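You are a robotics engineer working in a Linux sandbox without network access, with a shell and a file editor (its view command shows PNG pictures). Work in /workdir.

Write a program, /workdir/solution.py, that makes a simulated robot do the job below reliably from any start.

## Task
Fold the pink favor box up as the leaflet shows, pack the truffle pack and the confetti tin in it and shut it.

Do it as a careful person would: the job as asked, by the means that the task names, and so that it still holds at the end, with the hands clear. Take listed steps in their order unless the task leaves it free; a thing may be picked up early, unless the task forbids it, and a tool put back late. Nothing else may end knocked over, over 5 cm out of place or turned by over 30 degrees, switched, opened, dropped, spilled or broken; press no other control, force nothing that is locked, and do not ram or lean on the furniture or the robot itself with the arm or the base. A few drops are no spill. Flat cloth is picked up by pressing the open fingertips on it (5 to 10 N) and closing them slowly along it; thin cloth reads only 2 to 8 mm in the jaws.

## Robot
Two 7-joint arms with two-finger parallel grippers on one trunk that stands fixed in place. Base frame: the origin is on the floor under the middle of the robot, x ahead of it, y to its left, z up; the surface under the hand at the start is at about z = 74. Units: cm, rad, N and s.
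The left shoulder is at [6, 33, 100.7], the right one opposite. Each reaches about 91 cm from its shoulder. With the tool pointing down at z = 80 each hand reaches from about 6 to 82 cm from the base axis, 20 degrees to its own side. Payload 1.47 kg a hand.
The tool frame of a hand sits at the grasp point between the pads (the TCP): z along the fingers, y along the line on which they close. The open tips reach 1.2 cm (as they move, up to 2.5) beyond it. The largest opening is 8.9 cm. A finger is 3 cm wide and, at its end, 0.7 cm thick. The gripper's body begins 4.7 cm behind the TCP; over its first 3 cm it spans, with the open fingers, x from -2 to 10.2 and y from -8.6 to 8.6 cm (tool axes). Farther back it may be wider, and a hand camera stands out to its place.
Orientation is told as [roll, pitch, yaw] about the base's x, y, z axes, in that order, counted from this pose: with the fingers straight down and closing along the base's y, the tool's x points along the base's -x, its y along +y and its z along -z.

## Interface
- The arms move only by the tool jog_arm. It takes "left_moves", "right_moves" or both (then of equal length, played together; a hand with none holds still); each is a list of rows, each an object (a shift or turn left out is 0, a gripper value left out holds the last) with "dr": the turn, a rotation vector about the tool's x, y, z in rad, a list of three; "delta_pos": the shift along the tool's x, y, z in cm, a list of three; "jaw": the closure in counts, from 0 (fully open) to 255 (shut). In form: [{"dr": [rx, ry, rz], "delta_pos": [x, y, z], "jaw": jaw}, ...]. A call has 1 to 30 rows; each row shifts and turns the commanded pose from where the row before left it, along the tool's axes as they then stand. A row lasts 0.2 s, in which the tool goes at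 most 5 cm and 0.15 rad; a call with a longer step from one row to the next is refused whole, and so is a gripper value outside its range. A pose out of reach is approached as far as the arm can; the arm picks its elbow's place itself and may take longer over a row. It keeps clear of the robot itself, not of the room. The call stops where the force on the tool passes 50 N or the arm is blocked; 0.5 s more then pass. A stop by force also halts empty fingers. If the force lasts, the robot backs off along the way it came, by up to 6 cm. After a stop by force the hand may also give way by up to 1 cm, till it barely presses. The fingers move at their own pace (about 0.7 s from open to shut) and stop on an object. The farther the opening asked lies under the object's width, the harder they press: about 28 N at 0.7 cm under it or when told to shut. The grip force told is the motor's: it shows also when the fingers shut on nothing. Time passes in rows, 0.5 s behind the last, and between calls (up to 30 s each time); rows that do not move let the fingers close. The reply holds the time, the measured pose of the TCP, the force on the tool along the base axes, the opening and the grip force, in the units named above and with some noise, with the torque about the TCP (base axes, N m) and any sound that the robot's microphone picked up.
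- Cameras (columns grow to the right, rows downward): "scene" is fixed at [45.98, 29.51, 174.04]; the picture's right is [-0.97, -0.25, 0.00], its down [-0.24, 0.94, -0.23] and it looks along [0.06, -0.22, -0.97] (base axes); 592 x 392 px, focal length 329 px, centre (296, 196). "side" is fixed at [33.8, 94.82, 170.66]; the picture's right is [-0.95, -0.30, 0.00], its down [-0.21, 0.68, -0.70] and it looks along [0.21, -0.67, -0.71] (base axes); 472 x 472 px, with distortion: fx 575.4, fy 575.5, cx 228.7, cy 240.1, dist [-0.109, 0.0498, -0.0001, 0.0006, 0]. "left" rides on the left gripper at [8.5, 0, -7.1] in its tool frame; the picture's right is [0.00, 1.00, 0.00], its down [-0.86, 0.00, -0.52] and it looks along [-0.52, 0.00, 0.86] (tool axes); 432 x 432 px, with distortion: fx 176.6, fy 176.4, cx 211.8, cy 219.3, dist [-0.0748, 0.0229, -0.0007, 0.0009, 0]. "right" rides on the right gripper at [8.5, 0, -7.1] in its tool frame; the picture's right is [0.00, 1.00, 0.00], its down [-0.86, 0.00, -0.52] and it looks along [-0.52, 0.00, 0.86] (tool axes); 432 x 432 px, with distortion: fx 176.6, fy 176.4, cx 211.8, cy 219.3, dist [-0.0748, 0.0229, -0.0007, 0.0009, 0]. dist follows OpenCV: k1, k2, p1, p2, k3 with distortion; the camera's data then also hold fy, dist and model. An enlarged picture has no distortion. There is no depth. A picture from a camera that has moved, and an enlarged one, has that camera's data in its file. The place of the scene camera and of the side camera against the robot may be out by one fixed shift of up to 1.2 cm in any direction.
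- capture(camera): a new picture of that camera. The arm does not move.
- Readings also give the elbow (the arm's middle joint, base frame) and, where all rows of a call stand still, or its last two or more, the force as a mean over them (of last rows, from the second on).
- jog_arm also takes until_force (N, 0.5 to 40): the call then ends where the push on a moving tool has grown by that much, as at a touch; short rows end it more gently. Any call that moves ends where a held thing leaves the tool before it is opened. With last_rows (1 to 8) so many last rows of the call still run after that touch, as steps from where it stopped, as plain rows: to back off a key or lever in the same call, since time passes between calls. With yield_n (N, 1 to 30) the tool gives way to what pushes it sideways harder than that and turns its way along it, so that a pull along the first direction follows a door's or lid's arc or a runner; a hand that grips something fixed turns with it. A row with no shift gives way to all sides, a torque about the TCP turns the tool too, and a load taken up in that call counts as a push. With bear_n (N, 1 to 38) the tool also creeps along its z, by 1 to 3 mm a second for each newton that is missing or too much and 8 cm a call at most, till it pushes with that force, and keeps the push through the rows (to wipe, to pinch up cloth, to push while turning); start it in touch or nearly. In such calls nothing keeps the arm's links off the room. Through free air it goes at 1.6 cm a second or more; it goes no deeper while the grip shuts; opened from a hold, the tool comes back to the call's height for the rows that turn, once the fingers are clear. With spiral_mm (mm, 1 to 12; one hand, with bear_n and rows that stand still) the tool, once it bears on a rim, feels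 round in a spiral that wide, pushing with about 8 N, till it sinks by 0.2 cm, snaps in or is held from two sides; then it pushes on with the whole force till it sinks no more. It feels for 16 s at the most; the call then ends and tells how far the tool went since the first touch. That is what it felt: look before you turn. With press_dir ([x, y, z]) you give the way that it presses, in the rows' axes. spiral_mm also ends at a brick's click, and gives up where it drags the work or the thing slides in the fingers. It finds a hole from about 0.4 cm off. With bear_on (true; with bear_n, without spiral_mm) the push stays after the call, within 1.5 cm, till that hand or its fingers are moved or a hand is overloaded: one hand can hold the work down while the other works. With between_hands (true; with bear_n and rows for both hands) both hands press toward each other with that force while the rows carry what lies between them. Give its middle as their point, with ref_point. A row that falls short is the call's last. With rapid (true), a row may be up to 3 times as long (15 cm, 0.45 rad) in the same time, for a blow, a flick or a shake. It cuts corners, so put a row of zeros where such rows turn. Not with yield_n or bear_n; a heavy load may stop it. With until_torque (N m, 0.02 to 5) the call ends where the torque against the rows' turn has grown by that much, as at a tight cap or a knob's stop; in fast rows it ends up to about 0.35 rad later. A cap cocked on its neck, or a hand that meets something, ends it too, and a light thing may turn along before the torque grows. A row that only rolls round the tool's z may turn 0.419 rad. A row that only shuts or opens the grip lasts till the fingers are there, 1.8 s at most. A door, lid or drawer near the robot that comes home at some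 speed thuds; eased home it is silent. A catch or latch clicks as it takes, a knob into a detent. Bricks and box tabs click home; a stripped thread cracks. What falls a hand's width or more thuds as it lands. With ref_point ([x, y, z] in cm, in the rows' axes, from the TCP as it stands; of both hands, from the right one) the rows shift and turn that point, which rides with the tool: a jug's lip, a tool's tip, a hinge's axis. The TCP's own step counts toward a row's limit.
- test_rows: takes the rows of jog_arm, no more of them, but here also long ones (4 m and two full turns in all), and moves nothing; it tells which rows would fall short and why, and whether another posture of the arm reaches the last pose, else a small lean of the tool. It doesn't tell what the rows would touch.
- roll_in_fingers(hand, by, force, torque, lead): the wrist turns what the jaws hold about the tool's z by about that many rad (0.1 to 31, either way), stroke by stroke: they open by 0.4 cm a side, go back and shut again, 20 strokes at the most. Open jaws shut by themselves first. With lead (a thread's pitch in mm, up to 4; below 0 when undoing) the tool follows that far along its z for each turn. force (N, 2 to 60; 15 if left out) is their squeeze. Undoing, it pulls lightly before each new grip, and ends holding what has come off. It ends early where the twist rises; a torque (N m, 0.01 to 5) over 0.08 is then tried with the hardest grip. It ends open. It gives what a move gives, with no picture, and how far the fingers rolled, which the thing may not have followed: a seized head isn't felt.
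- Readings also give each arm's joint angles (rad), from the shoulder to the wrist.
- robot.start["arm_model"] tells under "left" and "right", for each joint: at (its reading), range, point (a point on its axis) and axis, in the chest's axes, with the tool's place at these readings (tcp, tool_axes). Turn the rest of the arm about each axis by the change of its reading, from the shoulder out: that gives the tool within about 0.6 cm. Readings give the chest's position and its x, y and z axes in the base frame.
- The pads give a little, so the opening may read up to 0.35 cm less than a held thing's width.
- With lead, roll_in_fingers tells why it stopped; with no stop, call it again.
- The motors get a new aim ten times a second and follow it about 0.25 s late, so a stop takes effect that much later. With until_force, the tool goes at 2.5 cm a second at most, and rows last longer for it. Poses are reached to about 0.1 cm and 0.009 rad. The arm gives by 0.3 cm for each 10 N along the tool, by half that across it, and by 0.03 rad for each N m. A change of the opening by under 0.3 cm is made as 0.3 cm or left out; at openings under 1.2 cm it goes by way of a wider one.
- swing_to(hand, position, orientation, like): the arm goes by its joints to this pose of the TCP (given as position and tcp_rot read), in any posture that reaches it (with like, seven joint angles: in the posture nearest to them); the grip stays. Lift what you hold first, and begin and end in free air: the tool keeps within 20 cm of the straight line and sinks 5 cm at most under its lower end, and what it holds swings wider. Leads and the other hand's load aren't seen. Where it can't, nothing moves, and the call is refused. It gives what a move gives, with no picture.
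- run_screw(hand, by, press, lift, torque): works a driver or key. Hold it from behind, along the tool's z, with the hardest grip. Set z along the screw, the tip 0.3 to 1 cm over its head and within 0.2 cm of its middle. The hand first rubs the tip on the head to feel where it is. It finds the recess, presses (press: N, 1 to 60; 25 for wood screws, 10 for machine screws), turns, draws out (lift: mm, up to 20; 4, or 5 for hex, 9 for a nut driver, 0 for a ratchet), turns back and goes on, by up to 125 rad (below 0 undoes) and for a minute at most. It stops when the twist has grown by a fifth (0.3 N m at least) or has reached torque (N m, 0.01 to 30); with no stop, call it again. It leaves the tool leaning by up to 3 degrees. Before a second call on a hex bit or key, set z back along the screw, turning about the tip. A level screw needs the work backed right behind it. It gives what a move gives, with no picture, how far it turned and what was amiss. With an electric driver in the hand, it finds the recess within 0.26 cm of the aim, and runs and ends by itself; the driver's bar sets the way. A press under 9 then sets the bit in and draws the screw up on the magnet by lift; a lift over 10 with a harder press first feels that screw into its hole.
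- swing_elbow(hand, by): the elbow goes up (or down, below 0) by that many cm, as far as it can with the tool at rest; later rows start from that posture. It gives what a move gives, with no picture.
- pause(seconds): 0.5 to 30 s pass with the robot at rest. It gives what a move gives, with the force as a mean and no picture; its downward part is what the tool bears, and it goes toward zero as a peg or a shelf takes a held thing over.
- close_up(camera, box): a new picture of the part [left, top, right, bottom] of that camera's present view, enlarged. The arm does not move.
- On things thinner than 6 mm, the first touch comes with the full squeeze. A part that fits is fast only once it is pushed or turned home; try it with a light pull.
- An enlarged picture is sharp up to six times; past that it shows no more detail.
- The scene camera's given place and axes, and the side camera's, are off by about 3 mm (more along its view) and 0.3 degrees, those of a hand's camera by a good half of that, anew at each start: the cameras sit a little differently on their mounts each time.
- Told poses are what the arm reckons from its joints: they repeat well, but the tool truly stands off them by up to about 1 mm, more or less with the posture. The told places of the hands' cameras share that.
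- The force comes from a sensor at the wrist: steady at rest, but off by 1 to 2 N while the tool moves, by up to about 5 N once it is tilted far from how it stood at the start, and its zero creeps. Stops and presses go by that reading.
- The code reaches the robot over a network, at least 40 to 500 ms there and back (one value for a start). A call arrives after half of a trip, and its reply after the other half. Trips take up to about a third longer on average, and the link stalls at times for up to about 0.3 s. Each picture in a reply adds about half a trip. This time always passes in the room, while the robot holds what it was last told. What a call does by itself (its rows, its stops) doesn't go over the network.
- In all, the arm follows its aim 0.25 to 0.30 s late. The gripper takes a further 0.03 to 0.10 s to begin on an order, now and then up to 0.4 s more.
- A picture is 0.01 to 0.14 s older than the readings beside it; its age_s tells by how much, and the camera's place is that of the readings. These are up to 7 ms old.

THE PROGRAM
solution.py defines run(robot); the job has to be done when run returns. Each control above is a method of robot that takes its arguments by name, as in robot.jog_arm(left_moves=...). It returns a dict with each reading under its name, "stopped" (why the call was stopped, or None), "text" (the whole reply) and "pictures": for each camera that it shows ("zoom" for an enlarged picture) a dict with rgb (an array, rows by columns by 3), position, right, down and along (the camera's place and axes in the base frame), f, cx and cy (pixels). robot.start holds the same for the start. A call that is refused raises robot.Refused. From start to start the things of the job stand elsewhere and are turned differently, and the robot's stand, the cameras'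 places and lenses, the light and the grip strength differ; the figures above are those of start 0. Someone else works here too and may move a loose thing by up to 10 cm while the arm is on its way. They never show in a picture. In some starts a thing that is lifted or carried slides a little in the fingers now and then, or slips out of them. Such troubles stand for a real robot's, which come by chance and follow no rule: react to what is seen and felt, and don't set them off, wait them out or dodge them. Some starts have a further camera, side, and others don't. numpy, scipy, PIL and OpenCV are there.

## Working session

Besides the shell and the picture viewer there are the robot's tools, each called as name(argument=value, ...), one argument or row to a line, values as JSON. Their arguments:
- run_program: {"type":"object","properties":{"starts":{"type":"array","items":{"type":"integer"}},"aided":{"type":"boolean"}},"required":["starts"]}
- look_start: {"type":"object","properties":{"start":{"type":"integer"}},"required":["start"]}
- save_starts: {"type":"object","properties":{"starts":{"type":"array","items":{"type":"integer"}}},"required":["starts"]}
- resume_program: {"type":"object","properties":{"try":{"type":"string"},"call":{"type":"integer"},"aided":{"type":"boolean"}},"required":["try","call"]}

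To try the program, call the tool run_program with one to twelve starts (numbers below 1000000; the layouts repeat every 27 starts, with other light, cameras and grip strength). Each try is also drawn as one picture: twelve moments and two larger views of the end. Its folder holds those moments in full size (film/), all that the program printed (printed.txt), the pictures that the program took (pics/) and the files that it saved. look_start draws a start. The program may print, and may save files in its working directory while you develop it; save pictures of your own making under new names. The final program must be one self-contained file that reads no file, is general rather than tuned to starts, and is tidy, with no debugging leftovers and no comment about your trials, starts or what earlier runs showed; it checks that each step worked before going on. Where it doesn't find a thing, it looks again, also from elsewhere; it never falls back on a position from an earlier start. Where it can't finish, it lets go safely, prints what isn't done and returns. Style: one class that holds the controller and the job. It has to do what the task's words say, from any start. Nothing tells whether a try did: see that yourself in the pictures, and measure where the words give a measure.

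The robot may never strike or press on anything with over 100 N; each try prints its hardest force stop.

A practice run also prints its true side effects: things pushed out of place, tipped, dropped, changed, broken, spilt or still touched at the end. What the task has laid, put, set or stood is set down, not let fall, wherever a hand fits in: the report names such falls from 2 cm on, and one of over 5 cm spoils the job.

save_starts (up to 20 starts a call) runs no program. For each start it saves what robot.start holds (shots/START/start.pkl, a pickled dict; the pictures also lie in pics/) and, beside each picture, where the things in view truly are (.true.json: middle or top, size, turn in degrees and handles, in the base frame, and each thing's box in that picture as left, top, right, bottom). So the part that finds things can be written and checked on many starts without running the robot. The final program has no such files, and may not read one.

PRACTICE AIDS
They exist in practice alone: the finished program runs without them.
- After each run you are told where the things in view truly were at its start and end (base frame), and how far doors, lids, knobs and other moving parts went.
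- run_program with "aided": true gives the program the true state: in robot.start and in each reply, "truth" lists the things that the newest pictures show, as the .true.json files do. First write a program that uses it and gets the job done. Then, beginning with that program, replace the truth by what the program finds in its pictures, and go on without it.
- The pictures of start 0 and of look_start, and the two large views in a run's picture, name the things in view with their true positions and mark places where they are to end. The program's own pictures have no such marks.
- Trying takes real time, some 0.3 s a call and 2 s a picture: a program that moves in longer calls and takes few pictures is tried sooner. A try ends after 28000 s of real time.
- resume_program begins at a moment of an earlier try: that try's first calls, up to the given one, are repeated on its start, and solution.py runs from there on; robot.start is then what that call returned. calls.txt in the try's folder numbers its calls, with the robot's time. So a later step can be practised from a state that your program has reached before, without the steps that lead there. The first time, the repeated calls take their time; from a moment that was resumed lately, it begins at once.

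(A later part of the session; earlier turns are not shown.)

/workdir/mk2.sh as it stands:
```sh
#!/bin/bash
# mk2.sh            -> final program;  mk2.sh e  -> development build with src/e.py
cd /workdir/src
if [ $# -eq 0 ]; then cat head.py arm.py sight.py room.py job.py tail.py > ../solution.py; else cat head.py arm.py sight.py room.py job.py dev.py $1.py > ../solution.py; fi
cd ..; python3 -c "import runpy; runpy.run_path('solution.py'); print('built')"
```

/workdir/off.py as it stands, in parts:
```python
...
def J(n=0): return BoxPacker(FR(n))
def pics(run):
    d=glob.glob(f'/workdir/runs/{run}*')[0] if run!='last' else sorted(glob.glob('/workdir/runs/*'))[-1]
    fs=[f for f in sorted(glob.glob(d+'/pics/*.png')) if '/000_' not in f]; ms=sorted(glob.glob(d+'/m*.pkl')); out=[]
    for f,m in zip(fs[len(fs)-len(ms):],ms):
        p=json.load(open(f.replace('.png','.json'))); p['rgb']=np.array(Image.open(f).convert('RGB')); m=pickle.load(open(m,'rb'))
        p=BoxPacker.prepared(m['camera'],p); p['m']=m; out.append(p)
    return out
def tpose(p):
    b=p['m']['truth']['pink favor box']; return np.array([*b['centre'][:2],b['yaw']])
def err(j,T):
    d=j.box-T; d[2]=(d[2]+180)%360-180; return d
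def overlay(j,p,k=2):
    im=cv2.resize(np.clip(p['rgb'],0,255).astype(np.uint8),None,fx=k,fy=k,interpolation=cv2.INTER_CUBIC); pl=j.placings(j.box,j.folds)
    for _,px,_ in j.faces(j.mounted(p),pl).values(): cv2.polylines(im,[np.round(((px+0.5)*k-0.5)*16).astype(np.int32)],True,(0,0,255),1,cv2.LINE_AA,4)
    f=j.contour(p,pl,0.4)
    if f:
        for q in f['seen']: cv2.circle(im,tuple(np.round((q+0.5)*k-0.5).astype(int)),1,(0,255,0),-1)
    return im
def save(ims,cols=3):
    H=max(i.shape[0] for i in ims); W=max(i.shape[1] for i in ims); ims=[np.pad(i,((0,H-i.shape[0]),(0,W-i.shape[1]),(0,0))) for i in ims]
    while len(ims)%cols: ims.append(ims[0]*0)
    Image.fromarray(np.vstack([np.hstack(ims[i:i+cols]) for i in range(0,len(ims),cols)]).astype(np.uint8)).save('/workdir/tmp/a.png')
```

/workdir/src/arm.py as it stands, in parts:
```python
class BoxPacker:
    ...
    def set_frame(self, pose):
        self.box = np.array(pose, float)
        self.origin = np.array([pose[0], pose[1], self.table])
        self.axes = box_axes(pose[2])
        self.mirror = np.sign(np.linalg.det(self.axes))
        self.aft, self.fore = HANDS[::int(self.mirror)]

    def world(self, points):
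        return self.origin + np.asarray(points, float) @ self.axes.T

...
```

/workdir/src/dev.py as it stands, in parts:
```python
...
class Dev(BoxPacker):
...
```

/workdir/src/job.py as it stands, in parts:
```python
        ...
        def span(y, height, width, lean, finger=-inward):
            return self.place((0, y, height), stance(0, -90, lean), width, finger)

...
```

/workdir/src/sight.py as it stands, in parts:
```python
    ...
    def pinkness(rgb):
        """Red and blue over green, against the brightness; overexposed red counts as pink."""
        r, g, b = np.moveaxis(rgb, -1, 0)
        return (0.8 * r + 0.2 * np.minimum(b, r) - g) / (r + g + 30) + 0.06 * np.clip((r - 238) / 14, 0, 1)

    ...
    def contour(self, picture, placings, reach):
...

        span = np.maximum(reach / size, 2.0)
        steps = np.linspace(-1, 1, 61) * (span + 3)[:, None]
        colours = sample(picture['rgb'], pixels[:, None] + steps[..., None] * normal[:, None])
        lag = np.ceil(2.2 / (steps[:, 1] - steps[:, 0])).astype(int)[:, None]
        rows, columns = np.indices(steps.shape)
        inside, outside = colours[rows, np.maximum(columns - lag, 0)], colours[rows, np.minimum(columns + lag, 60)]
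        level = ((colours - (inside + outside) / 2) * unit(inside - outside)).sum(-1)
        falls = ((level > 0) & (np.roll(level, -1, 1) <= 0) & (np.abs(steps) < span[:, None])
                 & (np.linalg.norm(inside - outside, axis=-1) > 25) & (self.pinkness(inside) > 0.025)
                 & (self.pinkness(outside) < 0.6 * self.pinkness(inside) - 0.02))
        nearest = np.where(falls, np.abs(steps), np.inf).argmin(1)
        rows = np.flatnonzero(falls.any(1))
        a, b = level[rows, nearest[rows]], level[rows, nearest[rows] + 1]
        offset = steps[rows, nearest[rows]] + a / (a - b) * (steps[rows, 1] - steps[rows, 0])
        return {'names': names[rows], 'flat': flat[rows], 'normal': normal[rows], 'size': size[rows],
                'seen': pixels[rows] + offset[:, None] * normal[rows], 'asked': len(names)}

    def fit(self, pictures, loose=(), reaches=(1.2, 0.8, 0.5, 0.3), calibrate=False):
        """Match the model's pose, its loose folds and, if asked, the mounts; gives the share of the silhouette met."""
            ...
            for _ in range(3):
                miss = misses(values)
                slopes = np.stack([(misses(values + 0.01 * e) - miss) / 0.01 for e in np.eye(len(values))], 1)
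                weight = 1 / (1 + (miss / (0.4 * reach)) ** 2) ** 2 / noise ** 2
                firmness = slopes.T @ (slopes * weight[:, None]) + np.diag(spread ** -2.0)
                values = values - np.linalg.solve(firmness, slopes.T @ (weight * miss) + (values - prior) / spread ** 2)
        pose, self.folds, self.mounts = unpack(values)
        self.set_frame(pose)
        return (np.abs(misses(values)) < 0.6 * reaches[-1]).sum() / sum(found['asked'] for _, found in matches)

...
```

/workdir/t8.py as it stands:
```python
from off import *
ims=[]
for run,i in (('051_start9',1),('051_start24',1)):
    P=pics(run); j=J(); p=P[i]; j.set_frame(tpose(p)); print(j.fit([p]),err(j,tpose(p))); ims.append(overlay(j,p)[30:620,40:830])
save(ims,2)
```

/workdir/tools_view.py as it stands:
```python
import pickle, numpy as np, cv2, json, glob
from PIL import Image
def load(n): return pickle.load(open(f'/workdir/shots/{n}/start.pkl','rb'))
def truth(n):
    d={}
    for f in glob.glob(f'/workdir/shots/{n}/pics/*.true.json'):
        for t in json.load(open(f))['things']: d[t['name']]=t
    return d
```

```bash
cd /workdir; cat src/job.py
```

```text
    # Moving the items

    def room(self, clearance, waypoint):
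        """How far the gripper's low parts keep from the other things on the table."""
        position, rotation, width = waypoint
        points = position + (HULL + HULL_SPREAD * width / 2 + tip_reach(width) * UP) @ rotation.T
        column, row = cells(points[points[:, 2] < self.table + TALL]).T
        return ndimage.map_coordinates(clearance, [row, column], order=0, mode='nearest').min(initial=10.0)

    def within_reach(self, hand, waypoint):
        position, rotation, _ = waypoint
        shoulder = self.chest + self.arms[hand]['point'][0]
        wrist = (position - WRIST * rotation[:, 2] - shoulder)[:2]
        return np.linalg.norm(wrist) < REACH and unit(wrist) @ unit(rotation[:2, 0]) > -0.8

    def grip(self, middle, yaw, grasp, height, width):
        """Waypoint for a grasp of an item that lies at this base-frame place and height, the camera toward its yaw."""
        along, lean = grasp
        camera = self.azimuth(yaw)
        point = self.local(np.array([*middle, self.table + height])) + along * heading(camera)
        depth = max(0.9 - 0.01 * abs(lean), 0.25 + 1.6 * abs(np.sin(np.radians(lean))))
        return self.place(point + depth * UP, stance(camera, camera + 180, lean), width)

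    def best_grasp(self, hand, name):
        """The camera's azimuth, and the offset and lean, that leave the gripper room and are least awkward."""
        (middle, yaw), clearance, options = self.items[name], self.clearance(), []
        grasps = [(0.0, lean) for lean in (0, 15)]
        if name == TRUFFLE:
            grasps += [(-way * 3.5, way * lean) for way in (1, -1) for lean in (-15, 0, 15, 30)]
        for camera in yaw + np.array((0, 180) if name == TRUFFLE else (0, -45, 45, -90, 90)):
            for grasp in grasps:
                waypoint = self.grip(middle, camera, grasp, 0.0, ITEMS[name][1] + 1.4)
                awkward = 0.7 * abs(np.sign(grasp[0])) + 0.008 * abs(grasp[1] - 12) - 0.05 * heading(camera)[0]
                if self.within_reach(hand, waypoint):
                    options.append((min(self.room(clearance, waypoint), 1.8) - awkward, camera, grasp))
        if not options or max(options)[0] < -1.5:
            raise Trouble(f'the {name} cannot be reached')
        return max(options)[1:]

    def take(self, hand, name, camera, grasp, height=0.0):
        middle, width = self.items[name][0], ITEMS[name][1]
        self.travel(hand, self.grip(middle, camera, grasp, height, width + 1.4))
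        self.move({hand: self.grip(middle, camera, grasp, height + 3.0, width + 1.4)}, step=2.5)
        self.wait(0.5)
        seen, now, _ = self.spot(self.picture(hand), name, height)
        if seen and np.linalg.norm(now - middle) > 0.8:
            self.items[name][0] = now
            raise Trouble(f'the {name} has moved')
        if self.move({hand: self.grip(middle, camera, grasp, height, width + 1.4)}, step=0.4, until_force=4):
            raise Trouble(f'the fingers met something beside the {name}')
        for squeeze in (0.25, 0.6):
            self.move({hand: self.shifted(hand, width=width - squeeze)}, step=0.3)
            self.wait(0.5)
            if self.holds(hand, name):
                return
        raise Trouble(f'the {name} is not in the fingers')

    def holds(self, hand, name):
        return self.reading[hand + '_grip_force'] > 5 and abs(self.opening(hand) - ITEMS[name][1]) < 0.7

    def carry(self, hand, name, camera, grasp, middle, yaw, height=0.0):
        """Take the held item to a place, no higher than need be, and set it down there."""
        width, start = self.width[hand], self.items[name][0]
        yaw = camera + (yaw - camera + 180) % 360 - 180
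        way = list(zip(np.linspace(start, middle, 12), np.linspace(camera, yaw, 12)))
        clearance = self.clearance()
        rooms = [self.room(clearance, self.grip(*place, grasp, 1.0, width)) for place in way]
        others = [np.c_[self.items[other][0][None], self.table + 2] for other in self.items if other != name]
        points = np.concatenate([self.surface(), *others])
        beside = np.min([np.linalg.norm(points[:, :2] - place, axis=1) for place, _ in way], 0) < 9
        lift = max(points[beside, 2].max(initial=self.table) - self.table + 1.2, TALL * (min(rooms) < min(rooms[0], 1) - 0.2))
        self.move({hand: self.grip(start, camera, grasp, lift, width)}, step=1.0, carrying=True)
        self.move({hand: [self.grip(*place, grasp, lift, width) for place in way]}, step=2.5, carrying=True)
        self.items[name] = [np.array(middle), yaw]
        if not self.holds(hand, name):
            raise Trouble(f'the {name} has slipped')
        self.move({hand: self.grip(middle, yaw, grasp, height - 0.5, width)}, step=0.4, carrying=True, until_force=3)
        self.move({hand: self.shifted(hand, width=ITEMS[name][1] + 1.0)}, step=0.3)
        self.wait(0.5)
        self.move({hand: self.shifted(hand, 2.5 * UP)}, step=1.0)
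        self.rise(hand)

    def park(self, name, *zones):
        """Put an item on the nearest free spot that lies outside the first of these zones that leaves one."""
        hand = self.find(name)
        camera, grasp = self.best_grasp(hand, name)
        clearance, length = self.clearance(), ITEMS[name][0] - ITEMS[name][1]
        others = np.any([~self.bare, *(self.outline(other, 5.0) for other in self.items if other != name)], 0)
        for zone in zones:
            space = ndimage.minimum_filter1d(spaced(others | zone), int(length * MAP_SCALE) + 1, axis=0)
            spots = MAP_CORNER + np.argwhere(space[::4, ::4] > ITEMS[name][1] / 2 + 1.2) * 4 / MAP_SCALE
            for spot in spots[np.argsort(np.linalg.norm(spots - self.items[name][0], axis=1))]:
                waypoints = [self.grip(spot, 0.0, way, 0.0, ITEMS[name][1] + 1.4) for way in (grasp, (0.0, 15))]
                if all(self.within_reach(hand, w) and self.room(clearance, w) > 1.8 for w in waypoints):
                    self.take(hand, name, camera, grasp)
                    return self.carry(hand, name, camera, grasp, spot, 0.0)
        raise Trouble(f'there is no room for the {name}')

    # Laying the blank out

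    def best_pose(self):
        """Square to the robot, within reach, with room for the hands; the near side wholly on the table or well off it."""
        yaw = 90 - 90 * self.mirror
        x = self.edge + 16.6 if self.edge + 16.6 < FARTHEST else min(self.edge + 9.8, FARTHEST)
        clearance = self.clearance()

        def cost(y):
            air = self.zone((x, y, yaw), [rectangle(-7, 11, -33.5, 45)])
            beyond = y + (32.5 if self.mirror > 0 else 22.5) - self.end
            return abs(y) + 10 * max(-clearance[air].min(), 0) + 10 * max(beyond, 0)
        return np.array([x, min(np.arange(-15.0, 15.1), key=cost), yaw])

    @staticmethod
    def zone(pose, outlines):
        return painted([cells(outline @ box_axes(pose[2]).T + (*pose[:2], 0)) for outline in outlines]) > 0

    def lay_out(self):
        """Bring the blank to its best pose, and the items out of its way and the hands'."""
        flat = [outline for _, outline, _ in PANELS.values()]
        self.survey()
        for _ in range(10):
            lack = self.best_pose() - self.box
            lack[2] = (lack[2] + 180) % 360 - 180
            there = np.all(np.abs(lack) < (0.7, 1.2, 2.5))
            sweep = spaced(np.any([self.zone(self.box + t * lack, flat) for t in np.linspace(0, 1.1, 9)], 0)) < 1.5
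            work = spaced(self.zone(self.box + lack, [*flat, rectangle(-1, 1, 29, 33)])) < 3.5
            for name in ITEMS:
                if (self.outline(name) & (work if there else sweep)).any():
                    self.park(name, sweep | (spaced(work) < 1), sweep)
            if there:
                return self.calibrate()
            self.locate(self.nearer_hand())
            self.drag(lack * min(1.15, 11 / np.linalg.norm(lack * (1, 1, 0.25))))
            self.stand_by(self.fore)
            self.chart(self.locate(self.aft))
        raise Trouble('the blank would not slide into place')

    def drag(self, by):
        """Slide and turn the blank under the fingertips of both hands."""
        spots = {self.fore: (np.array([-1.0, -9.0, 0]), stance(-60, -140, 15)),
                 self.aft: (np.array([-1.0, 17.0, 0]), stance(60, 140, 15))}
        for hand, (spot, attitude) in spots.items():
            self.travel(hand, self.place(spot, attitude))
        self.move({hand: self.place(spot + 1.6 * UP, attitude) for hand, (spot, attitude) in spots.items()})
        wishes = {hand: self.force(hand) + 8 * UP for hand in spots}
        self.move({hand: self.place(spot + 0.3 * UP, attitude) for hand, (spot, attitude) in spots.items()}, step=0.4)
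        self.steer(wishes)
        spots = {hand: (self.aimed_tip(hand), attitude) for hand, (_, attitude) in spots.items()}
        paths, start = {hand: [] for hand in spots}, self.box
        for t in np.linspace(0, 1, 7)[1:]:
            self.set_frame(start + t * by)
            for hand, (spot, attitude) in spots.items():
                paths[hand].append(self.place(spot, attitude))
        self.move(paths, step=1.0)
        self.move({hand: self.shifted(hand, 0.8 * UP) for hand in spots}, step=0.3)
        self.move({hand: self.shifted(hand, (TRAVEL - 1) * UP) for hand in spots})
        self.set_frame(start + 0.85 * by)

    def calibrate(self):
        """Learn how the hands' cameras sit from views of the flat blank with the wrists turned different ways."""
        pictures = []
        for hand, other in ((self.aft, self.fore), (self.fore, self.aft)):
            self.stand_by(other)
            pictures += [self.look(hand, (0, 4), 30, camera, 0.0) for camera in (-70, 0, 70)]
        if self.fit(pictures, calibrate=True) < 0.55:
            raise Trouble('the blank has moved')

    # Folding

    def hold(self, hand, spot, toward, lean=50, force=25, height=0.0):
        """Press the shut fingertips on a spot, the hand leant out of the way."""
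        attitude = stance(toward + 180, toward, lean)
        spot = np.array([*spot, height])
        self.travel(hand, self.place(spot + 5 * heading(toward), attitude))
        self.move({hand: self.place(spot + (1.4 + 1.6 * np.sin(np.radians(lean))) * UP, attitude)})
        free = self.force(hand)
        if not self.move({hand: self.place(spot - 0.5 * UP, attitude)}, step=0.25, until_force=3):
            raise Trouble('the fingers found nothing to press on')
        self.touch[hand] = self.shifted(hand, 0.3 * UP)
        self.steer({hand: free + force * UP}, give=0.05)

    def unhold(self, hand):
        self.move({hand: self.touch.pop(hand)}, step=0.3)
        self.move({hand: self.shifted(hand, 0.6 * UP)}, step=0.3)
        self.rise(hand)

    def hook(self, hand, hinge, azimuth, length, camera, angle=58, curl=0.0, width=OPEN, lean=2.5):
        """Carry a flat panel's edge up by friction on a pad; once it stays off the table, take it again from below."""
        out = heading(azimuth)
        overhangs = self.world(hinge + length * out)[0] < self.edge - 1.0
        low, width, lean = (-0.9, OPEN, 12) if overhangs else (-0.15, width, lean)
        directions = np.array([out] if overhangs else [out, UP])

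        def at(radius, height):
            return self.place(hinge + radius * out + height * UP, stance(camera, azimuth, lean), width, out)

        def arc(degrees):
            radius, a = start @ out - curl * min(degrees / 26, 1.0), np.radians(degrees)
            return at(radius * np.cos(a), start[2] * np.cos(a) + radius * np.sin(a))
        self.travel(hand, at(length + 0.8, 0))
        raised = False
        for _ in range(6):
            self.move({hand: at(length + 0.8, 0.8)})
            free = self.force(hand)
            self.move({hand: [at(length + 0.8, low), at(length - 0.15, low)]}, step=0.25)
            push = (4.8 if raised else 8.0) * out + 2.5 * UP
            self.steer({hand: directions @ (free + push)}, directions, tolerance=1.0, give=0.035)
            start = self.aimed_tip(hand, out) - hinge
            self.move({hand: arc(30 / length)}, step=0.12)
            self.move({hand: [arc(a) for a in np.linspace(30 / length, 26, 5)[1:]]}, step=0.6)
            held = (self.force(hand) - free) @ out > 1.5
            if held and raised:
                self.move({hand: [arc(a) for a in np.linspace(26, angle, 6)[1:]]}, step=0.8)
                return at
            raised = raised or held
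            self.move({hand: at(length + 0.8, length * 0.4)}, step=1.0)
        raise Trouble('an edge would not lift')

    def crease(self, hand, name, least, peak, dwell):
        """Bend a panel past upright and let it spring back, each time farther, till it rests at the least angle."""
        _, outline, azimuth = PANELS[name]
        out, camera = heading(azimuth), 0 if name == 'flap' else 90
        length = np.ptp(outline @ out)
        hinge = (outline[0] @ out) * out + (0, 2.0 if 'side' in name else 20.4 * ('wing' in name), 0)
        radius = length - 1.6
        loose = [name, *(panel for panel in PANELS if PANELS[panel][0] == name)]

        def slant(degrees):
            return heading(degrees)[0] * out + heading(degrees)[1] * UP

        def attitude(lean):
            return turn('x', -10 * (name == 'far side')) @ stance(camera, azimuth, lean)

        def above(reach, height):
            return self.place(hinge + reach * out + height * UP, attitude(0))

        def press(degrees):
            return self.against(hinge + BOARD * UP + radius * slant(degrees), slant(degrees - 90),
                                attitude(np.interp(degrees, (70, 160), (0, 16))))
        for _ in range(4):
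            rest = self.folds[name]
            if rest >= least:
                return
            if rest < 40:
                at = self.hook(hand, hinge, azimuth, length, camera, **({} if 'side' in name else {'width': 4.0, 'lean': 8}))
                self.move({hand: [at(radius * heading(a)[0] + BOARD, radius * heading(a)[1] + BOARD) for a in (80, 100, 70)]},
                          step=0.8)
                self.move({hand: [at(length * 0.7 + 0.9, length), at(length * 0.7 + 0.9, length + 2.5)]}, step=1.5)
                rest = 48
            else:
                self.travel(hand, above(length, 0))
            clear = length * heading(rest)[0] + 1.9
            self.move({hand: [above(clear, length + 2.5), above(clear, radius * heading(rest)[1])]}, step=1.5)
            self.move({hand: [press(a) for a in np.linspace(rest + 15, peak, 10)]}, step=0.8)
            self.insist(hand, press(peak))
            self.wait(dwell)
            self.move({hand: [press(a) for a in np.linspace(peak, 70, 6)[1:]] + [above(3.0, length)]}, step=1.5)
            self.folds[name] = 0.58 * peak
            self.locate(hand, loose, above=(0, hinge[1] if 'side' in name else 17), height=28)
            peak = min(peak + np.clip((least + 3 - self.folds[name]) / 0.6, 0, 12), 166)
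        if self.folds[name] < least - 5:
            raise Trouble(f'the {name} does not stay up')

    def fold_sides(self):
        self.stand_by(self.fore)
        self.locate(self.aft, SIDES)
        self.hold(self.fore, (0, -5), -90)
        for name in SIDES:
            self.crease(self.aft, name, least=85, peak=148, dwell=30)
        self.unhold(self.fore)

    def fold_ear(self, hand, side, end):
        """Take an ear loosely between the pads from above and turn it round its crease."""
        hinge = np.array([side * 8.9, end * 6.35, 2.8])

        def at(degrees, width=1.0, lift=0.0, out=0.0):
            degrees *= side * end
            return self.place(hinge + 4.6 * heading(90 * end + degrees) + (side * out, 0, lift),
                              stance(degrees - 90 * end * side), width)
        self.travel(hand, at(0, 4.5, 5, 1.0))
        self.move({hand: [at(0, 4.5, 5, 1.0), at(0, 4.5, 0, 1.0)]}, step=2)
        self.move({hand: at(0)}, step=0.6)
        self.move({hand: [at(a) for a in np.linspace(0, 148, 21)[1:]]})
        self.wait(3)
        self.move({hand: [*(at(a) for a in np.linspace(148, 80, 12)[1:]), at(80, 2.5), at(80, 2.5, 9)]})

    def fold_ears(self):
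        for hand, holder, name, end in ((self.aft, self.fore, 'back', 1), (self.fore, self.aft, 'front', -1)):
            ears = {f'far {name} ear': 1, f'near {name} ear': -1}
            self.stand_by(hand)
            self.hold(holder, (3, -15 * end), -90 * end, lean=35, force=12)
            for attempt in range(3):
                self.locate(hand, [*SIDES, *ears], above=(0, 2 * end))
                todo = [ear for ear in ears if self.folds[ear] < 45]
                if not todo:
                    break
                if attempt == 2:
                    raise Trouble('an ear does not stay in')
                for ear in todo:
                    self.fold_ear(hand, ears[ear], end)
                    self.folds[ear] = 82.0
            self.unhold(holder)

    def right_side(self, hand, side):
        """Nudge a side a little past upright, so that it comes to rest as straight as it can."""
        def at(x, height):
            return self.place((side * x, -2.5, height), stance(-90, 90 - 90 * side, 2.5), 4.0, heading(90 - 90 * side))
        self.travel(hand, at(10.6, 4.6))
        self.move({hand: at(10.6, 4.6)})
        self.move({hand: at(8.45, 4.6)}, step=0.4)
        self.wait(4)
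        self.move({hand: at(10.4, 4.6)}, step=0.5)

    def roll_front(self, hand):
        """Push the front wall upright, lay the inner wall over it and pinch the two together."""
        inward = heading(90)

        def span(y, height, width, lean, finger=-inward):
            return self.place((0, y, height), stance(0, -90, lean), width, finger)

        def poke(pivot, radius, angle, lean):
            _, y, z = pivot + radius * ray(180 - angle) + BOARD * ray(270 - angle) + 0.62 * ray(180 + lean)
            return span(y, z, 0.0, lean)
        self.travel(hand, span(-20, 0, 0.0, 45))
        self.move({hand: [span(-20, 7, 0.0, 45), span(-17, 3.2, 0.0, 45)]})
        self.move({hand: [poke((0, -6.67, BOARD), 4.8, a, 55) for a in np.linspace(24, 87, 7)]}, step=0.8)
        over = [poke((0, -6.6, 5.9), 4.0, 98, 40)]
        over += [poke((0, -6.5, 5.95), 4.1, *angles) for angles in ((115, 35), (135, 25), (150, 15), (163, 4))]
        self.move({hand: over + [span(-2.7, 7.1, 6.5, 3, inward), span(-2.7, 7.0, 6.5, 27, inward)]}, step=0.6, twist=0.07)
        self.move({hand: [span(*s) for s in ((-6.95, 4.5, 4.8, 27), (-6.95, 3.6, 4.2, 20), (-6.95, 3.3, 3.7, 12),
                                             (-6.9, 2.4, 2.9, 4), (-6.9, 0.95, 2.7, 0))]}, step=0.5, twist=0.07)
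        self.move({hand: self.place((0, -5.9, 1.05), stance(0))}, step=0.6)
        for _ in range(5):
            self.move({hand: self.shifted(hand, (0, -0.15, 0.12))}, step=0.15)
            if self.opening(hand) < 1.2:
                break
        pinched = 0.4 < self.opening(hand) < 1.2
        self.move({hand: self.place((0, -6.3, 1.5), stance(0), 3.0)}, step=0.6)
        self.move({hand: self.place((0, -6.3, 9.0), stance(0), 3.0)}, step=2)
        if not pinched:
            raise Trouble('the inner wall did not come down')

    def fold_front(self):
        fore, aft = self.fore, self.aft
        self.stand_by(fore)
        self.hold(aft, (0, 4.5), 90, lean=58)
        self.locate(fore, [*SIDES, 'front'], above=(0, -3))
        if self.folds['front'] < 15:
            at = self.hook(fore, np.array([0, -6.67, 0]), -90, 11.78, 0, angle=50, curl=0.7)
            self.move({fore: [at(5.0, 8.8), at(2.5, 9.3), at(0.8, 9.3)]}, step=0.8)
            self.move({fore: [at(5.0, 9.0), at(10.5, 7)]}, step=2)
            self.folds.update(front=25.0, rim=15.0, inner=15.0)
        for side in (1, -1):
            self.right_side(fore, side)
        self.roll_front(fore)
        self.folds.update({name: 90.0 for name in PANELS if 'front' in name or name in (*SIDES, 'rim', 'inner')})
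        self.unhold(aft)

    def lock_front(self):
        """Press on the front wall's top till the tabs click into their slots."""
        self.stand_by(self.aft)
        self.locate(self.fore)
        for x in (0.0, 4.7, -4.7):
            if self.clicks < 2:
                self.hold(self.fore, (x, -6.9), -90, lean=25, force=20, height=5.9)
                self.unhold(self.fore)

    def tip_tray(self):
        """Pinch the front wall and rock the tray about the back crease, so that the lid comes to rest off the table."""
        def wall(tilt, width=0.0):
            spin = turn('x', -tilt)
            return self.place(BACK_CREASE + spin @ ((0, -6.33, 2.2) - BACK_CREASE), spin @ stance(0, 180, 20), width)
        self.travel(self.fore, wall(0, 3.0))
        if self.move({self.fore: wall(0, 3.0)}, step=0.5, until_force=5):
            raise Trouble('the fingers missed the front wall')
        self.move({self.fore: wall(0)}, step=0.6)
        self.move({self.fore: [wall(tilt) for tilt in (*range(6, 43, 6), *range(36, -1, -6))]}, step=1.0)
        self.folds['back'] = 14.0

    def fold_back(self):
        """Raise the back wall with the lid, then lay them down again for the wings and the flap to be bent."""
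        fore, aft = self.fore, self.aft

        def chain(angle, side, radius=20.8):
            return self.place(BACK_CREASE + radius * ray(angle) + side * 0.7 * ray(angle + 90),
                              stance(0, 90, 35 if side < 0 else 20))
        self.stand_by(aft)
        self.locate(fore, ['back'], above=(0, 8))
        self.tip_tray()
        self.travel(aft, self.place((0, 33, 0), stance(0, 90, 35)))
        self.move({aft: [self.place((0, 32, 1.2), stance(0, 90, 35)), chain(5, -1)]}, step=2)
        self.move({aft: [chain(a, -1) for a in np.linspace(5, 94, 12)[1:]]}, step=1.5)
        self.move({aft: [chain(a, -1) for a in np.linspace(94, 40, 8)[1:]]}, step=2.5)
        self.move({aft: [chain(40, -1, 27), chain(68, 1, 27), chain(68, 1)]})
        self.move({aft: [chain(a, 1) for a in np.linspace(68, 0, 10)[1:]]}, step=1.5)
        self.folds['back'] = 0.0
        self.touch[aft] = self.shifted(aft, 0.3 * UP)
        self.let_go(fore)
        self.hold(fore, (0, 16.5), -90, lean=35)
        self.unhold(aft)

    def fold_lid(self):
        if self.fore not in self.touch:
            self.fold_back()
        self.locate(self.aft, ['flap', *WINGS], above=(0, 17), height=28)
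        self.crease(self.aft, 'flap', least=60, peak=118, dwell=2)
        for name in WINGS:
            self.crease(self.aft, name, least=89, peak=156, dwell=10)
        self.unhold(self.fore)
        self.stand_by(self.aft)
        self.folds['back'] = 6.0
        self.locate(self.fore, ['back'], above=(0, 8))
        self.tip_tray()
        self.let_go(self.fore)

    # Packing and shutting

    def pack(self, name):
        hand = self.find(name)
        if self.best_grasp(hand, name)[1][0]:
            self.park(name, spaced(self.zone(self.box, [rectangle(-9, 9, -7, 28)])) < 7)
            hand = self.find(name)
        self.locate(hand, ['back'], above=(0, 6))
        hand = self.find(name)
        camera, grasp = self.best_grasp(hand, name)
        self.take(hand, name, camera, grasp)
        yaw = self.box[2] + 90 * self.mirror - 90 - (name == TIN) * (90 if hand == 'left' else -90)
        self.carry(hand, name, camera, grasp, self.world(SEATS[name])[:2], yaw, 2 * BOARD)
        seen, middle, _ = self.spot(self.locate(hand, ['back']), name, 2 * BOARD)
        print('   packed', seen, self.local(np.array([*middle, 0])))

    def shut(self):
        """Push the lid over with the aft hand while the fore hand backs the front wall and then tucks the flap in."""
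        fore, aft = self.fore, self.aft

        def knee(wall):
            return BACK_CREASE + 5.69 * ray(wall)

        def lid(wall, top, along=10.0, lean=35, sink=0.0):
            return self.against(knee(wall) + along * ray(wall + top), ray(wall + top - 90), stance(0, 90, lean), -sink)

        def flap(top, bend, along=3.4, gap=0.0):
            return self.against(knee(90) + 12.32 * ray(90 + top) + along * ray(90 + top + bend), ray(top + bend),
                                stance(0, -90, 45), gap)

        def stop(gap, height=3.6):
            return self.against(np.array([0, -6.67, height]), ray(180), stance(0, -90, 58), gap)
        self.stand_by(aft)
        self.locate(fore, ['back', 'lid'], above=(0, 8))
        self.travel(fore, stop(3))
        self.move({fore: stop(2)})
        self.move({fore: stop(0)}, step=0.5)
        self.travel(aft, self.place((0, 30, 0), stance(0, 90, 35)))
        self.move({aft: [self.place((0, 28, 1.2), stance(0, 90, 35)), lid(6, 0)]}, step=2)
        self.move({aft: [lid(a, 0) for a in np.linspace(6, 88, 10)[1:]]}, step=1.5)
        self.move({aft: [lid(90, 10), lid(90, 20, 8.5, 40), lid(90, 30, 6.5, 40), lid(90, 42, 5, 40),
                         lid(90, 50, 5, 37), lid(90, 58, 5, 35)]}, step=0.8)
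        self.move({fore: stop(1)}, step=0.3)
        self.move({fore: [stop(6), stop(6, 13), flap(58, 55, gap=1.0)]}, step=2)
        self.move({fore: [flap(58, 75), flap(58, 95), flap(58, 114)]}, step=0.5)
        for top, bend, along in ((63, 114, 3.4), (68, 113, 3.4), (74, 112, 2.2)):
            self.move({fore: flap(top, bend, along), aft: lid(90, top, 5, 35, 0.1)}, step=0.3)
        self.move({fore: self.shifted(fore, (0, -2.5, 1))}, step=0.5)
        self.move({fore: self.shifted(fore, (0, -6, 5))})
        self.move({aft: [lid(90, top, 5, 30, 0.15) for top in (84, 90)]}, step=0.3)
        self.move({aft: self.shifted(aft, (0, 0.5, 1.5))}, step=0.3)
        self.folds.update({name: 90.0 for name in PANELS}, flap=85.0)
        self.stand_by(fore)
        self.locate(aft, ['lid'], above=(-11, -2), height=25, lean=35)
        self.stand_by(aft)

    # The job

    def let_go(self, hand):
        """Set down or loosen what the hand has, draw it back along its fingers and take it up."""
        if hand in self.touch:
            return self.unhold(hand)
        if any(self.holds(hand, name) for name in ITEMS):
            self.move({hand: self.shifted(hand, -self.aimed_tip(hand)[2] * UP)}, step=0.4, until_force=3)
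        if self.reading[hand + '_grip_force'] > 5 and self.opening(hand) > 0.2:
            self.move({hand: self.shifted(hand, width=min(self.opening(hand) + 1.6, OPEN))}, step=0.6)
        if self.aimed_tip(hand)[2] < TRAVEL - 1:
            self.move({hand: self.shifted(hand, -5 * self.aim[hand][1][:, 2] @ self.axes)}, step=1.0)
            self.rise(hand)

    def attempt(self, action, *arguments):
        try:
            action(*arguments)
            return True
        except (Trouble, self.robot.Refused) as trouble:
            print('Trouble:', trouble)
            return False

    def steps(self):
        return [('laying the blank out', self.lay_out), ('the sides', self.fold_sides), ('the ears', self.fold_ears),
                ('the front wall', self.fold_front), ('its tabs', self.lock_front),
                ('the back wall, wings and flap', self.fold_lid),
                *((f'packing the {name}', lambda name=name: self.pack(name)) for name in ITEMS), ('shutting', self.shut)]

    def run(self):
        steps = self.steps()
        for index, (_, step) in enumerate(steps):
            for _ in range(4):
                if self.attempt(step):
                    break
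                for hand in sorted(HANDS, key=self.touch.__contains__):
                    self.attempt(self.let_go, hand)
            else:
                print('Not done:', '; '.join(text for text, _ in steps[index:]))
                return
        print('The box is folded, packed and shut.')
```

```bash
cd /workdir; sed -i 's/return (np.abs(misses(values)) < 0.6 \* reaches\[-1\]).sum()/return (np.abs(misses(values)) < max(0.6 * reaches[-1], 0.3)).sum()/' src/sight.py; python3 t8.py; cat > t9.py <<'E'
from off import *
for run in ('051_start9','051_start24','051_start21'):
    P=pics(run); out=[]
    for p in P:
        if p['camera']=='scene' or 'pink favor box' not in p['m']['truth']: continue
        j=J(); j.set_frame(tpose(p))
        d=np.linalg.norm(p['position'][:2]-j.world((0,4,0))[:2])
        if d<6: out.append(f"{j.fit([p]):.2f}")
    print(run,out)
E
python3 t9.py
```

```text
0.6621983914209115 [ 0.38 -0.18  0.21]
1.0 [-0.17 -0.15 -0.14]
051_start9 ['0.66', '0.54', '0.53', '0.72', '0.55', '0.53', '0.55', '0.55', '0.52', '0.53', '0.55', '0.55']
051_start24 ['1.00', '1.00', '0.97', '0.99', '0.97', '0.92', '0.99', '0.94', '0.90', '0.93', '0.63']
051_start21 ['0.99', '1.00', '0.85', '0.86', '0.90', '0.80', '0.83', '0.94', '0.99', '0.96']
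```

```bash
cd /workdir; cat > t8.py <<'E'
from off import *
ims=[]
P=pics('051_start9')
for i in (1,2):
    j=J(); p=P[i]; j.set_frame(tpose(p)); print(p['camera'],j.fit([p]),err(j,tpose(p))); ims.append(overlay(j,p))
save(ims,2)
E
python3 t8.py
```

```text
right 0.6621983914209115 [ 0.38 -0.18  0.21]
scene 0.6810810810810811 [-0.11  0.28  0.11]
```

View /workdir/tmp/a.png

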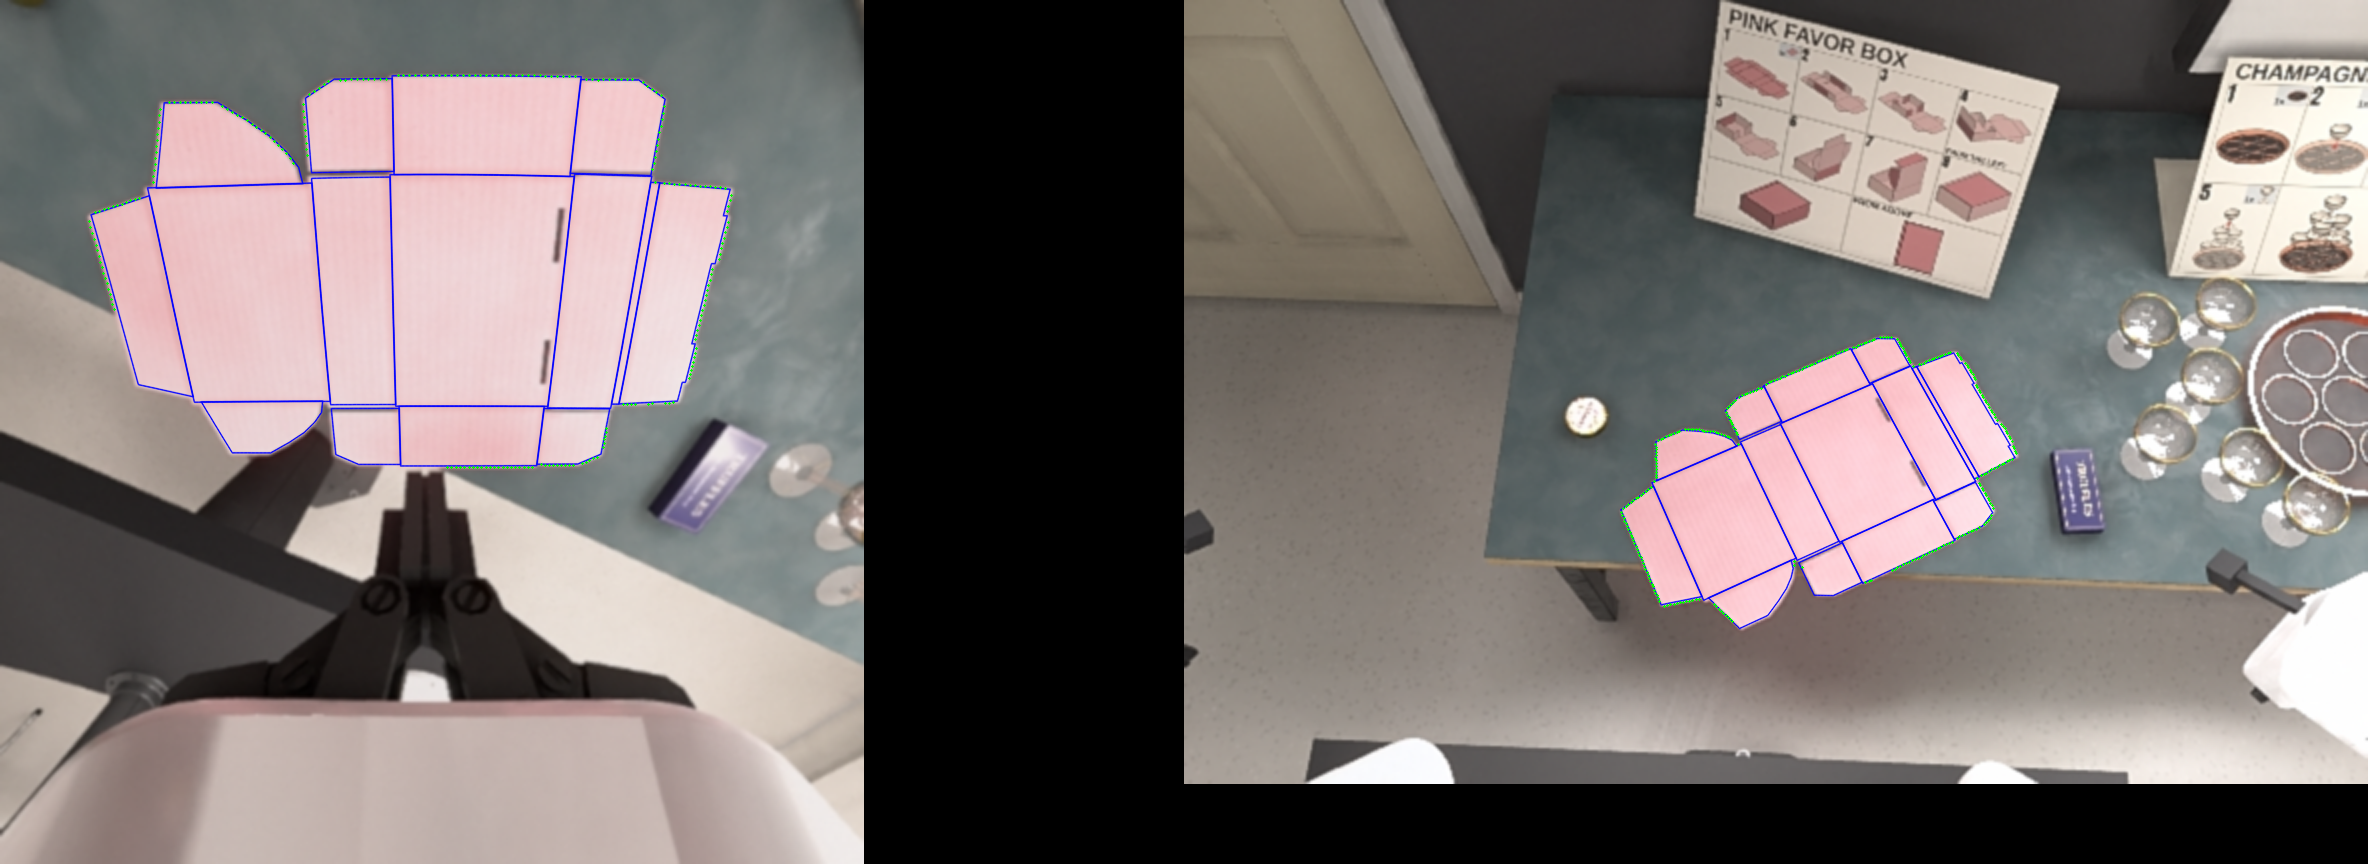

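```bash
cd /workdir; python3 - <<'E'
s=open('src/sight.py').read()
old="""        falls = ((level > 0) & (np.roll(level, -1, 1) <= 0) & (np.abs(steps) < span[:, None])
                 & (np.linalg.norm(inside - outside, axis=-1) > 25) & (self.pinkness(inside) > 0.025)
                 & (self.pinkness(outside) < 0.6 * self.pinkness(inside) - 0.02))
"""
new="""        paler = self.pinkness(outside) < 0.6 * self.pinkness(inside) - 0.02
        darker = (outside[..., 0] < 0.8 * inside[..., 0]) & (reach < 0.7)
        falls = ((level > 0) & (np.roll(level, -1, 1) <= 0) & (np.abs(steps) < span[:, None]) & (paler | darker)
                 & (np.linalg.norm(inside - outside, axis=-1) > 25) & (self.pinkness(inside) > 0.025))
"""
assert old in s
open('src/sight.py','w').write(s.replace(old,new))
E
python3 t9.py; cat > src/e.py <<'E'


def run(robot):
    j = Dev(robot); j.run()
E
./mk2.sh e
```

```text
051_start9 ['0.83', '0.80', '0.80', '0.84', '0.80', '0.79', '0.79', '0.78', '0.77', '0.76', '0.81', '0.81']
051_start24 ['1.00', '1.00', '1.00', '1.00', '1.00', '0.96', '1.00', '0.96', '0.94', '0.93', '0.68']
051_start21 ['1.00', '1.00', '0.87', '0.87', '0.93', '0.81', '0.83', '0.97', '1.00', '0.98']
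built
```

run_program(
  starts=[20],
  aided=true,
)

```text
start 20: the program ran to its end; ended at 1389 s after 607 calls; force stops 0; side effects: none; picture: runs/052_start20/film.png
truly, at the start (base frame, cm): pink favor box middle [56.3, -4.6, 74.1], turned 0.0 degrees; truffle pack middle [54.7, -32.8, 74.9], turned 177.0 degrees; pink favor box inside top [56.3, -4.5, 74.3], turned 0.0 degrees; confetti tin middle [70.2, 27.6, 74.9], turned -93.0 degrees; pink favor box left front ear middle [44.8, -13.9, 74.1], turned to -0.0 degrees (shut 90.0, open 0.0); pink favor box inner wall middle [56.3, -20.5, 74.1], turned to -0.0 degrees (shut 90.0, open 0.0); pink favor box wall top middle [56.3, -17.4, 74.1], turned to -0.0 degrees (shut 90.0, open 0.0); pink favor box front wall middle [56.3, -14.2, 74.1], turned to -0.0 degrees (shut 90.0, open 0.0); pink favor box left side middle [44.8, -4.6, 74.1], turned to -0.0 degrees (shut 90.0, open 0.0); coupe glass middle [54.1, -41.7, 78.4], turned -90.0 degrees; pink favor box left back ear middle [44.8, 4.6, 74.1], turned to 0.0 degrees (shut 90.0, open 0.0); coupe glass middle [51.5, -51.5, 78.4], turned -90.0 degrees; pink favor box right front ear middle [67.8, -13.9, 74.1], turned to -0.0 degrees (shut 90.0, open 0.0); coupe glass middle [61.9, -48.1, 78.4], turned -90.0 degrees; coupe glass middle [69.3, -41.2, 78.4], turned -90.0 degrees; pink favor box back wall middle [56.3, 4.9, 74.1], turned to -0.0 degrees (shut 90.0, open 0.0)
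truly, at the end (base frame, cm): pink favor box middle [54.0, 1.0, 74.1], turned -1.0 degrees; truffle pack middle [54.1, 4.1, 75.2], turned 179.0 degrees; pink favor box inside top [54.0, 1.2, 74.3], turned -1.0 degrees; confetti tin middle [54.2, -1.3, 75.2], turned 175.0 degrees; coupe glass middle [46.0, -58.3, 78.4], turned -90.0 degrees; coupe glass middle [51.5, -51.5, 78.4], turned -90.0 degrees; coupe glass middle [54.1, -41.7, 78.4], turned -90.0 degrees; coupe glass middle [61.9, -48.1, 78.4], turned -90.0 degrees
truly, parts that move: pink favor box left front ear turns from 90 (shut) to 0 (open) degrees: -0 at the start, -62.9 to 142.8 on the way, 89.6 at the end; pink favor box inner wall turns from 90 (shut) to 0 (open) degrees: -0 at the start, -0.5 to 109.1 on the way, 98.1 at the end; pink favor box wall top turns from 90 (shut) to 0 (open) degrees: -0 at the start, -0.1 to 97 on the way, 81.1 at the end; pink favor box front wall turns from 90 (shut) to 0 (open) degrees: -0 at the start, -0 to 90.4 on the way, 89.6 at the end; pink favor box left side turns from 90 (shut) to 0 (open) degrees: -0 at the start, -0 to 156 on the way, 89.3 at the end; pink favor box left back ear turns from 90 (shut) to 0 (open) degrees: 0 at the start, -62.8 to 144.7 on the way, 89.7 at the end; pink favor box right front ear turns from 90 (shut) to 0 (open) degrees: -0 at the start, -72.6 to 146.5 on the way, 89.6 at the end; pink favor box back wall turns from 90 (shut) to 0 (open) degrees: -0 at the start, -2.5 to 90.4 on the way, 87.8 at the end
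fe=-60 ls=155 err [ 0.03 -0.07  0.58] tilt 0
459s see#22 0.80 NS=89 NFE=27 NBE=23: lbe=-31 lfe=-31 ls=91 err [-0.01 -0.07  0.45] tilt 0
466s == the ears
485s see#23 0.89 FS=96 NS=89 FBE=13 NBE=25:  err [ 0.05 -0.12  0.44] tilt 0
539s see#24 0.89 FS=84 NS=82 FBE=77 NBE=76: lbe=83 ls=85 rbe=85 rs=86 err [ 0.05 -0.16  0.52] tilt 0
566s see#25 0.83 FS=85 NS=83 FFE=45 NFE=32:  err [ 0.02 -0.26  0.36] tilt 0
      STOP stopped in row 11 (right hand): the held thing left the tool; the commanded pose is now the measured one
620s see#26 0.88 FS=81 NS=87 FFE=88 NFE=36: bw=-1 lfe=25 ls=90 rfe=77 rs=82 err [ 0.01 -0.29  0.07] tilt 0
654s see#27 0.86 FS=80 NS=89 FFE=83 NFE=82: lfe=71 ls=92 err [ 0.01 -0.2   0.05] tilt 0
660s == the front wall
681s see#28 0.84 FS=80 NS=89 F=-0: bw=0 err [-0.01 -0.29  0.07] tilt 0
798s == its tabs
806s see#29 0.99 : fw=90 iw=102 lfe=90 ls=90 rfe=90 rs=91 wt=77 err [ 0.07 -0.24  0.45] tilt 0
      SOUND heard: click, click
826s == the back wall, wings and flap
832s see#30 0.97 B=0: iw=99 wt=80 err [-0.16 -0.23  0.08] tilt 0
906s see#31 0.64 F=4 FW=-1 NW=6: bw=9 ls=89 rs=90 err [ 0.4  -0.21  1.  ] tilt 9
948s peak F [-1.  3.  1.]: lf=120 err [ 0.4  -0.21  1.  ] tilt 9
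959s see#33 0.63 F=66: lf=70 err [ 0.36 -0.26  0.77] tilt 9
1006s peak F [1. 1. 3.]: rlw=154 err [ 0.36 -0.26  0.77] tilt 9
1025s see#35 0.62 FW=90: rlw=93 err [ 0.38 -0.28  0.81] tilt 9
1068s peak F [1. 1. 3.]: llw=158 err [ 0.38 -0.28  0.81] tilt 9
1088s see#37 0.64 NW=89: llw=94 err [ 0.46 -0.31  1.06] tilt 9
1099s peak F [ 1. -0.  2.]: llw=162 err [ 0.46 -0.31  1.06] tilt 9
1119s see#39 0.61 NW=92: llw=97 err [ 0.39 -0.26  0.85] tilt 9
1134s see#40 0.90 B=11: bw=10 err [ 0.19 -0.32  0.59] tilt 0
1160s == packing the truffle pack
   take tru at [ 54.69 -32.89] true [54.7, -32.8, 74.9] cam -2 (-3.5, 30)
1209s see#45 0.88 B=18: bw=18 err [ 0.31 -0.34  0.37] tilt 0
   take tru at [ 54.91 -29.03] true [54.9, -28.9, 74.9] cam 1 (0.0, 15)
1255s see#48 0.91 B=18:  err [ 0.26 -0.29  0.44] tilt 0
   packed True [ -0.12   3.27 -74.  ]
1255s == packing the confetti tin
1270s see#50 0.94 B=19:  err [ 0.27 -0.25  0.47] tilt 0
   take con at [71.14 29.8 ] true [71.1, 30.0, 74.9] cam 0 (0.0, 15)
1319s see#53 0.91 B=19:  err [ 0.3  -0.24  0.52] tilt 0
   packed False [ -0.08  -0.8  -74.  ]
1319s == shutting
1330s see#54 0.89 B=20 L=-3:  err [ 0.24 -0.33  0.39] tilt 0
1384s see#55 0.70 L=88: bw=88 lbe=90 ld=92 lf=88 rbe=90 err [ 0.46 -0.2  -0.63] tilt 0
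The box is folded, packed and shut.
```

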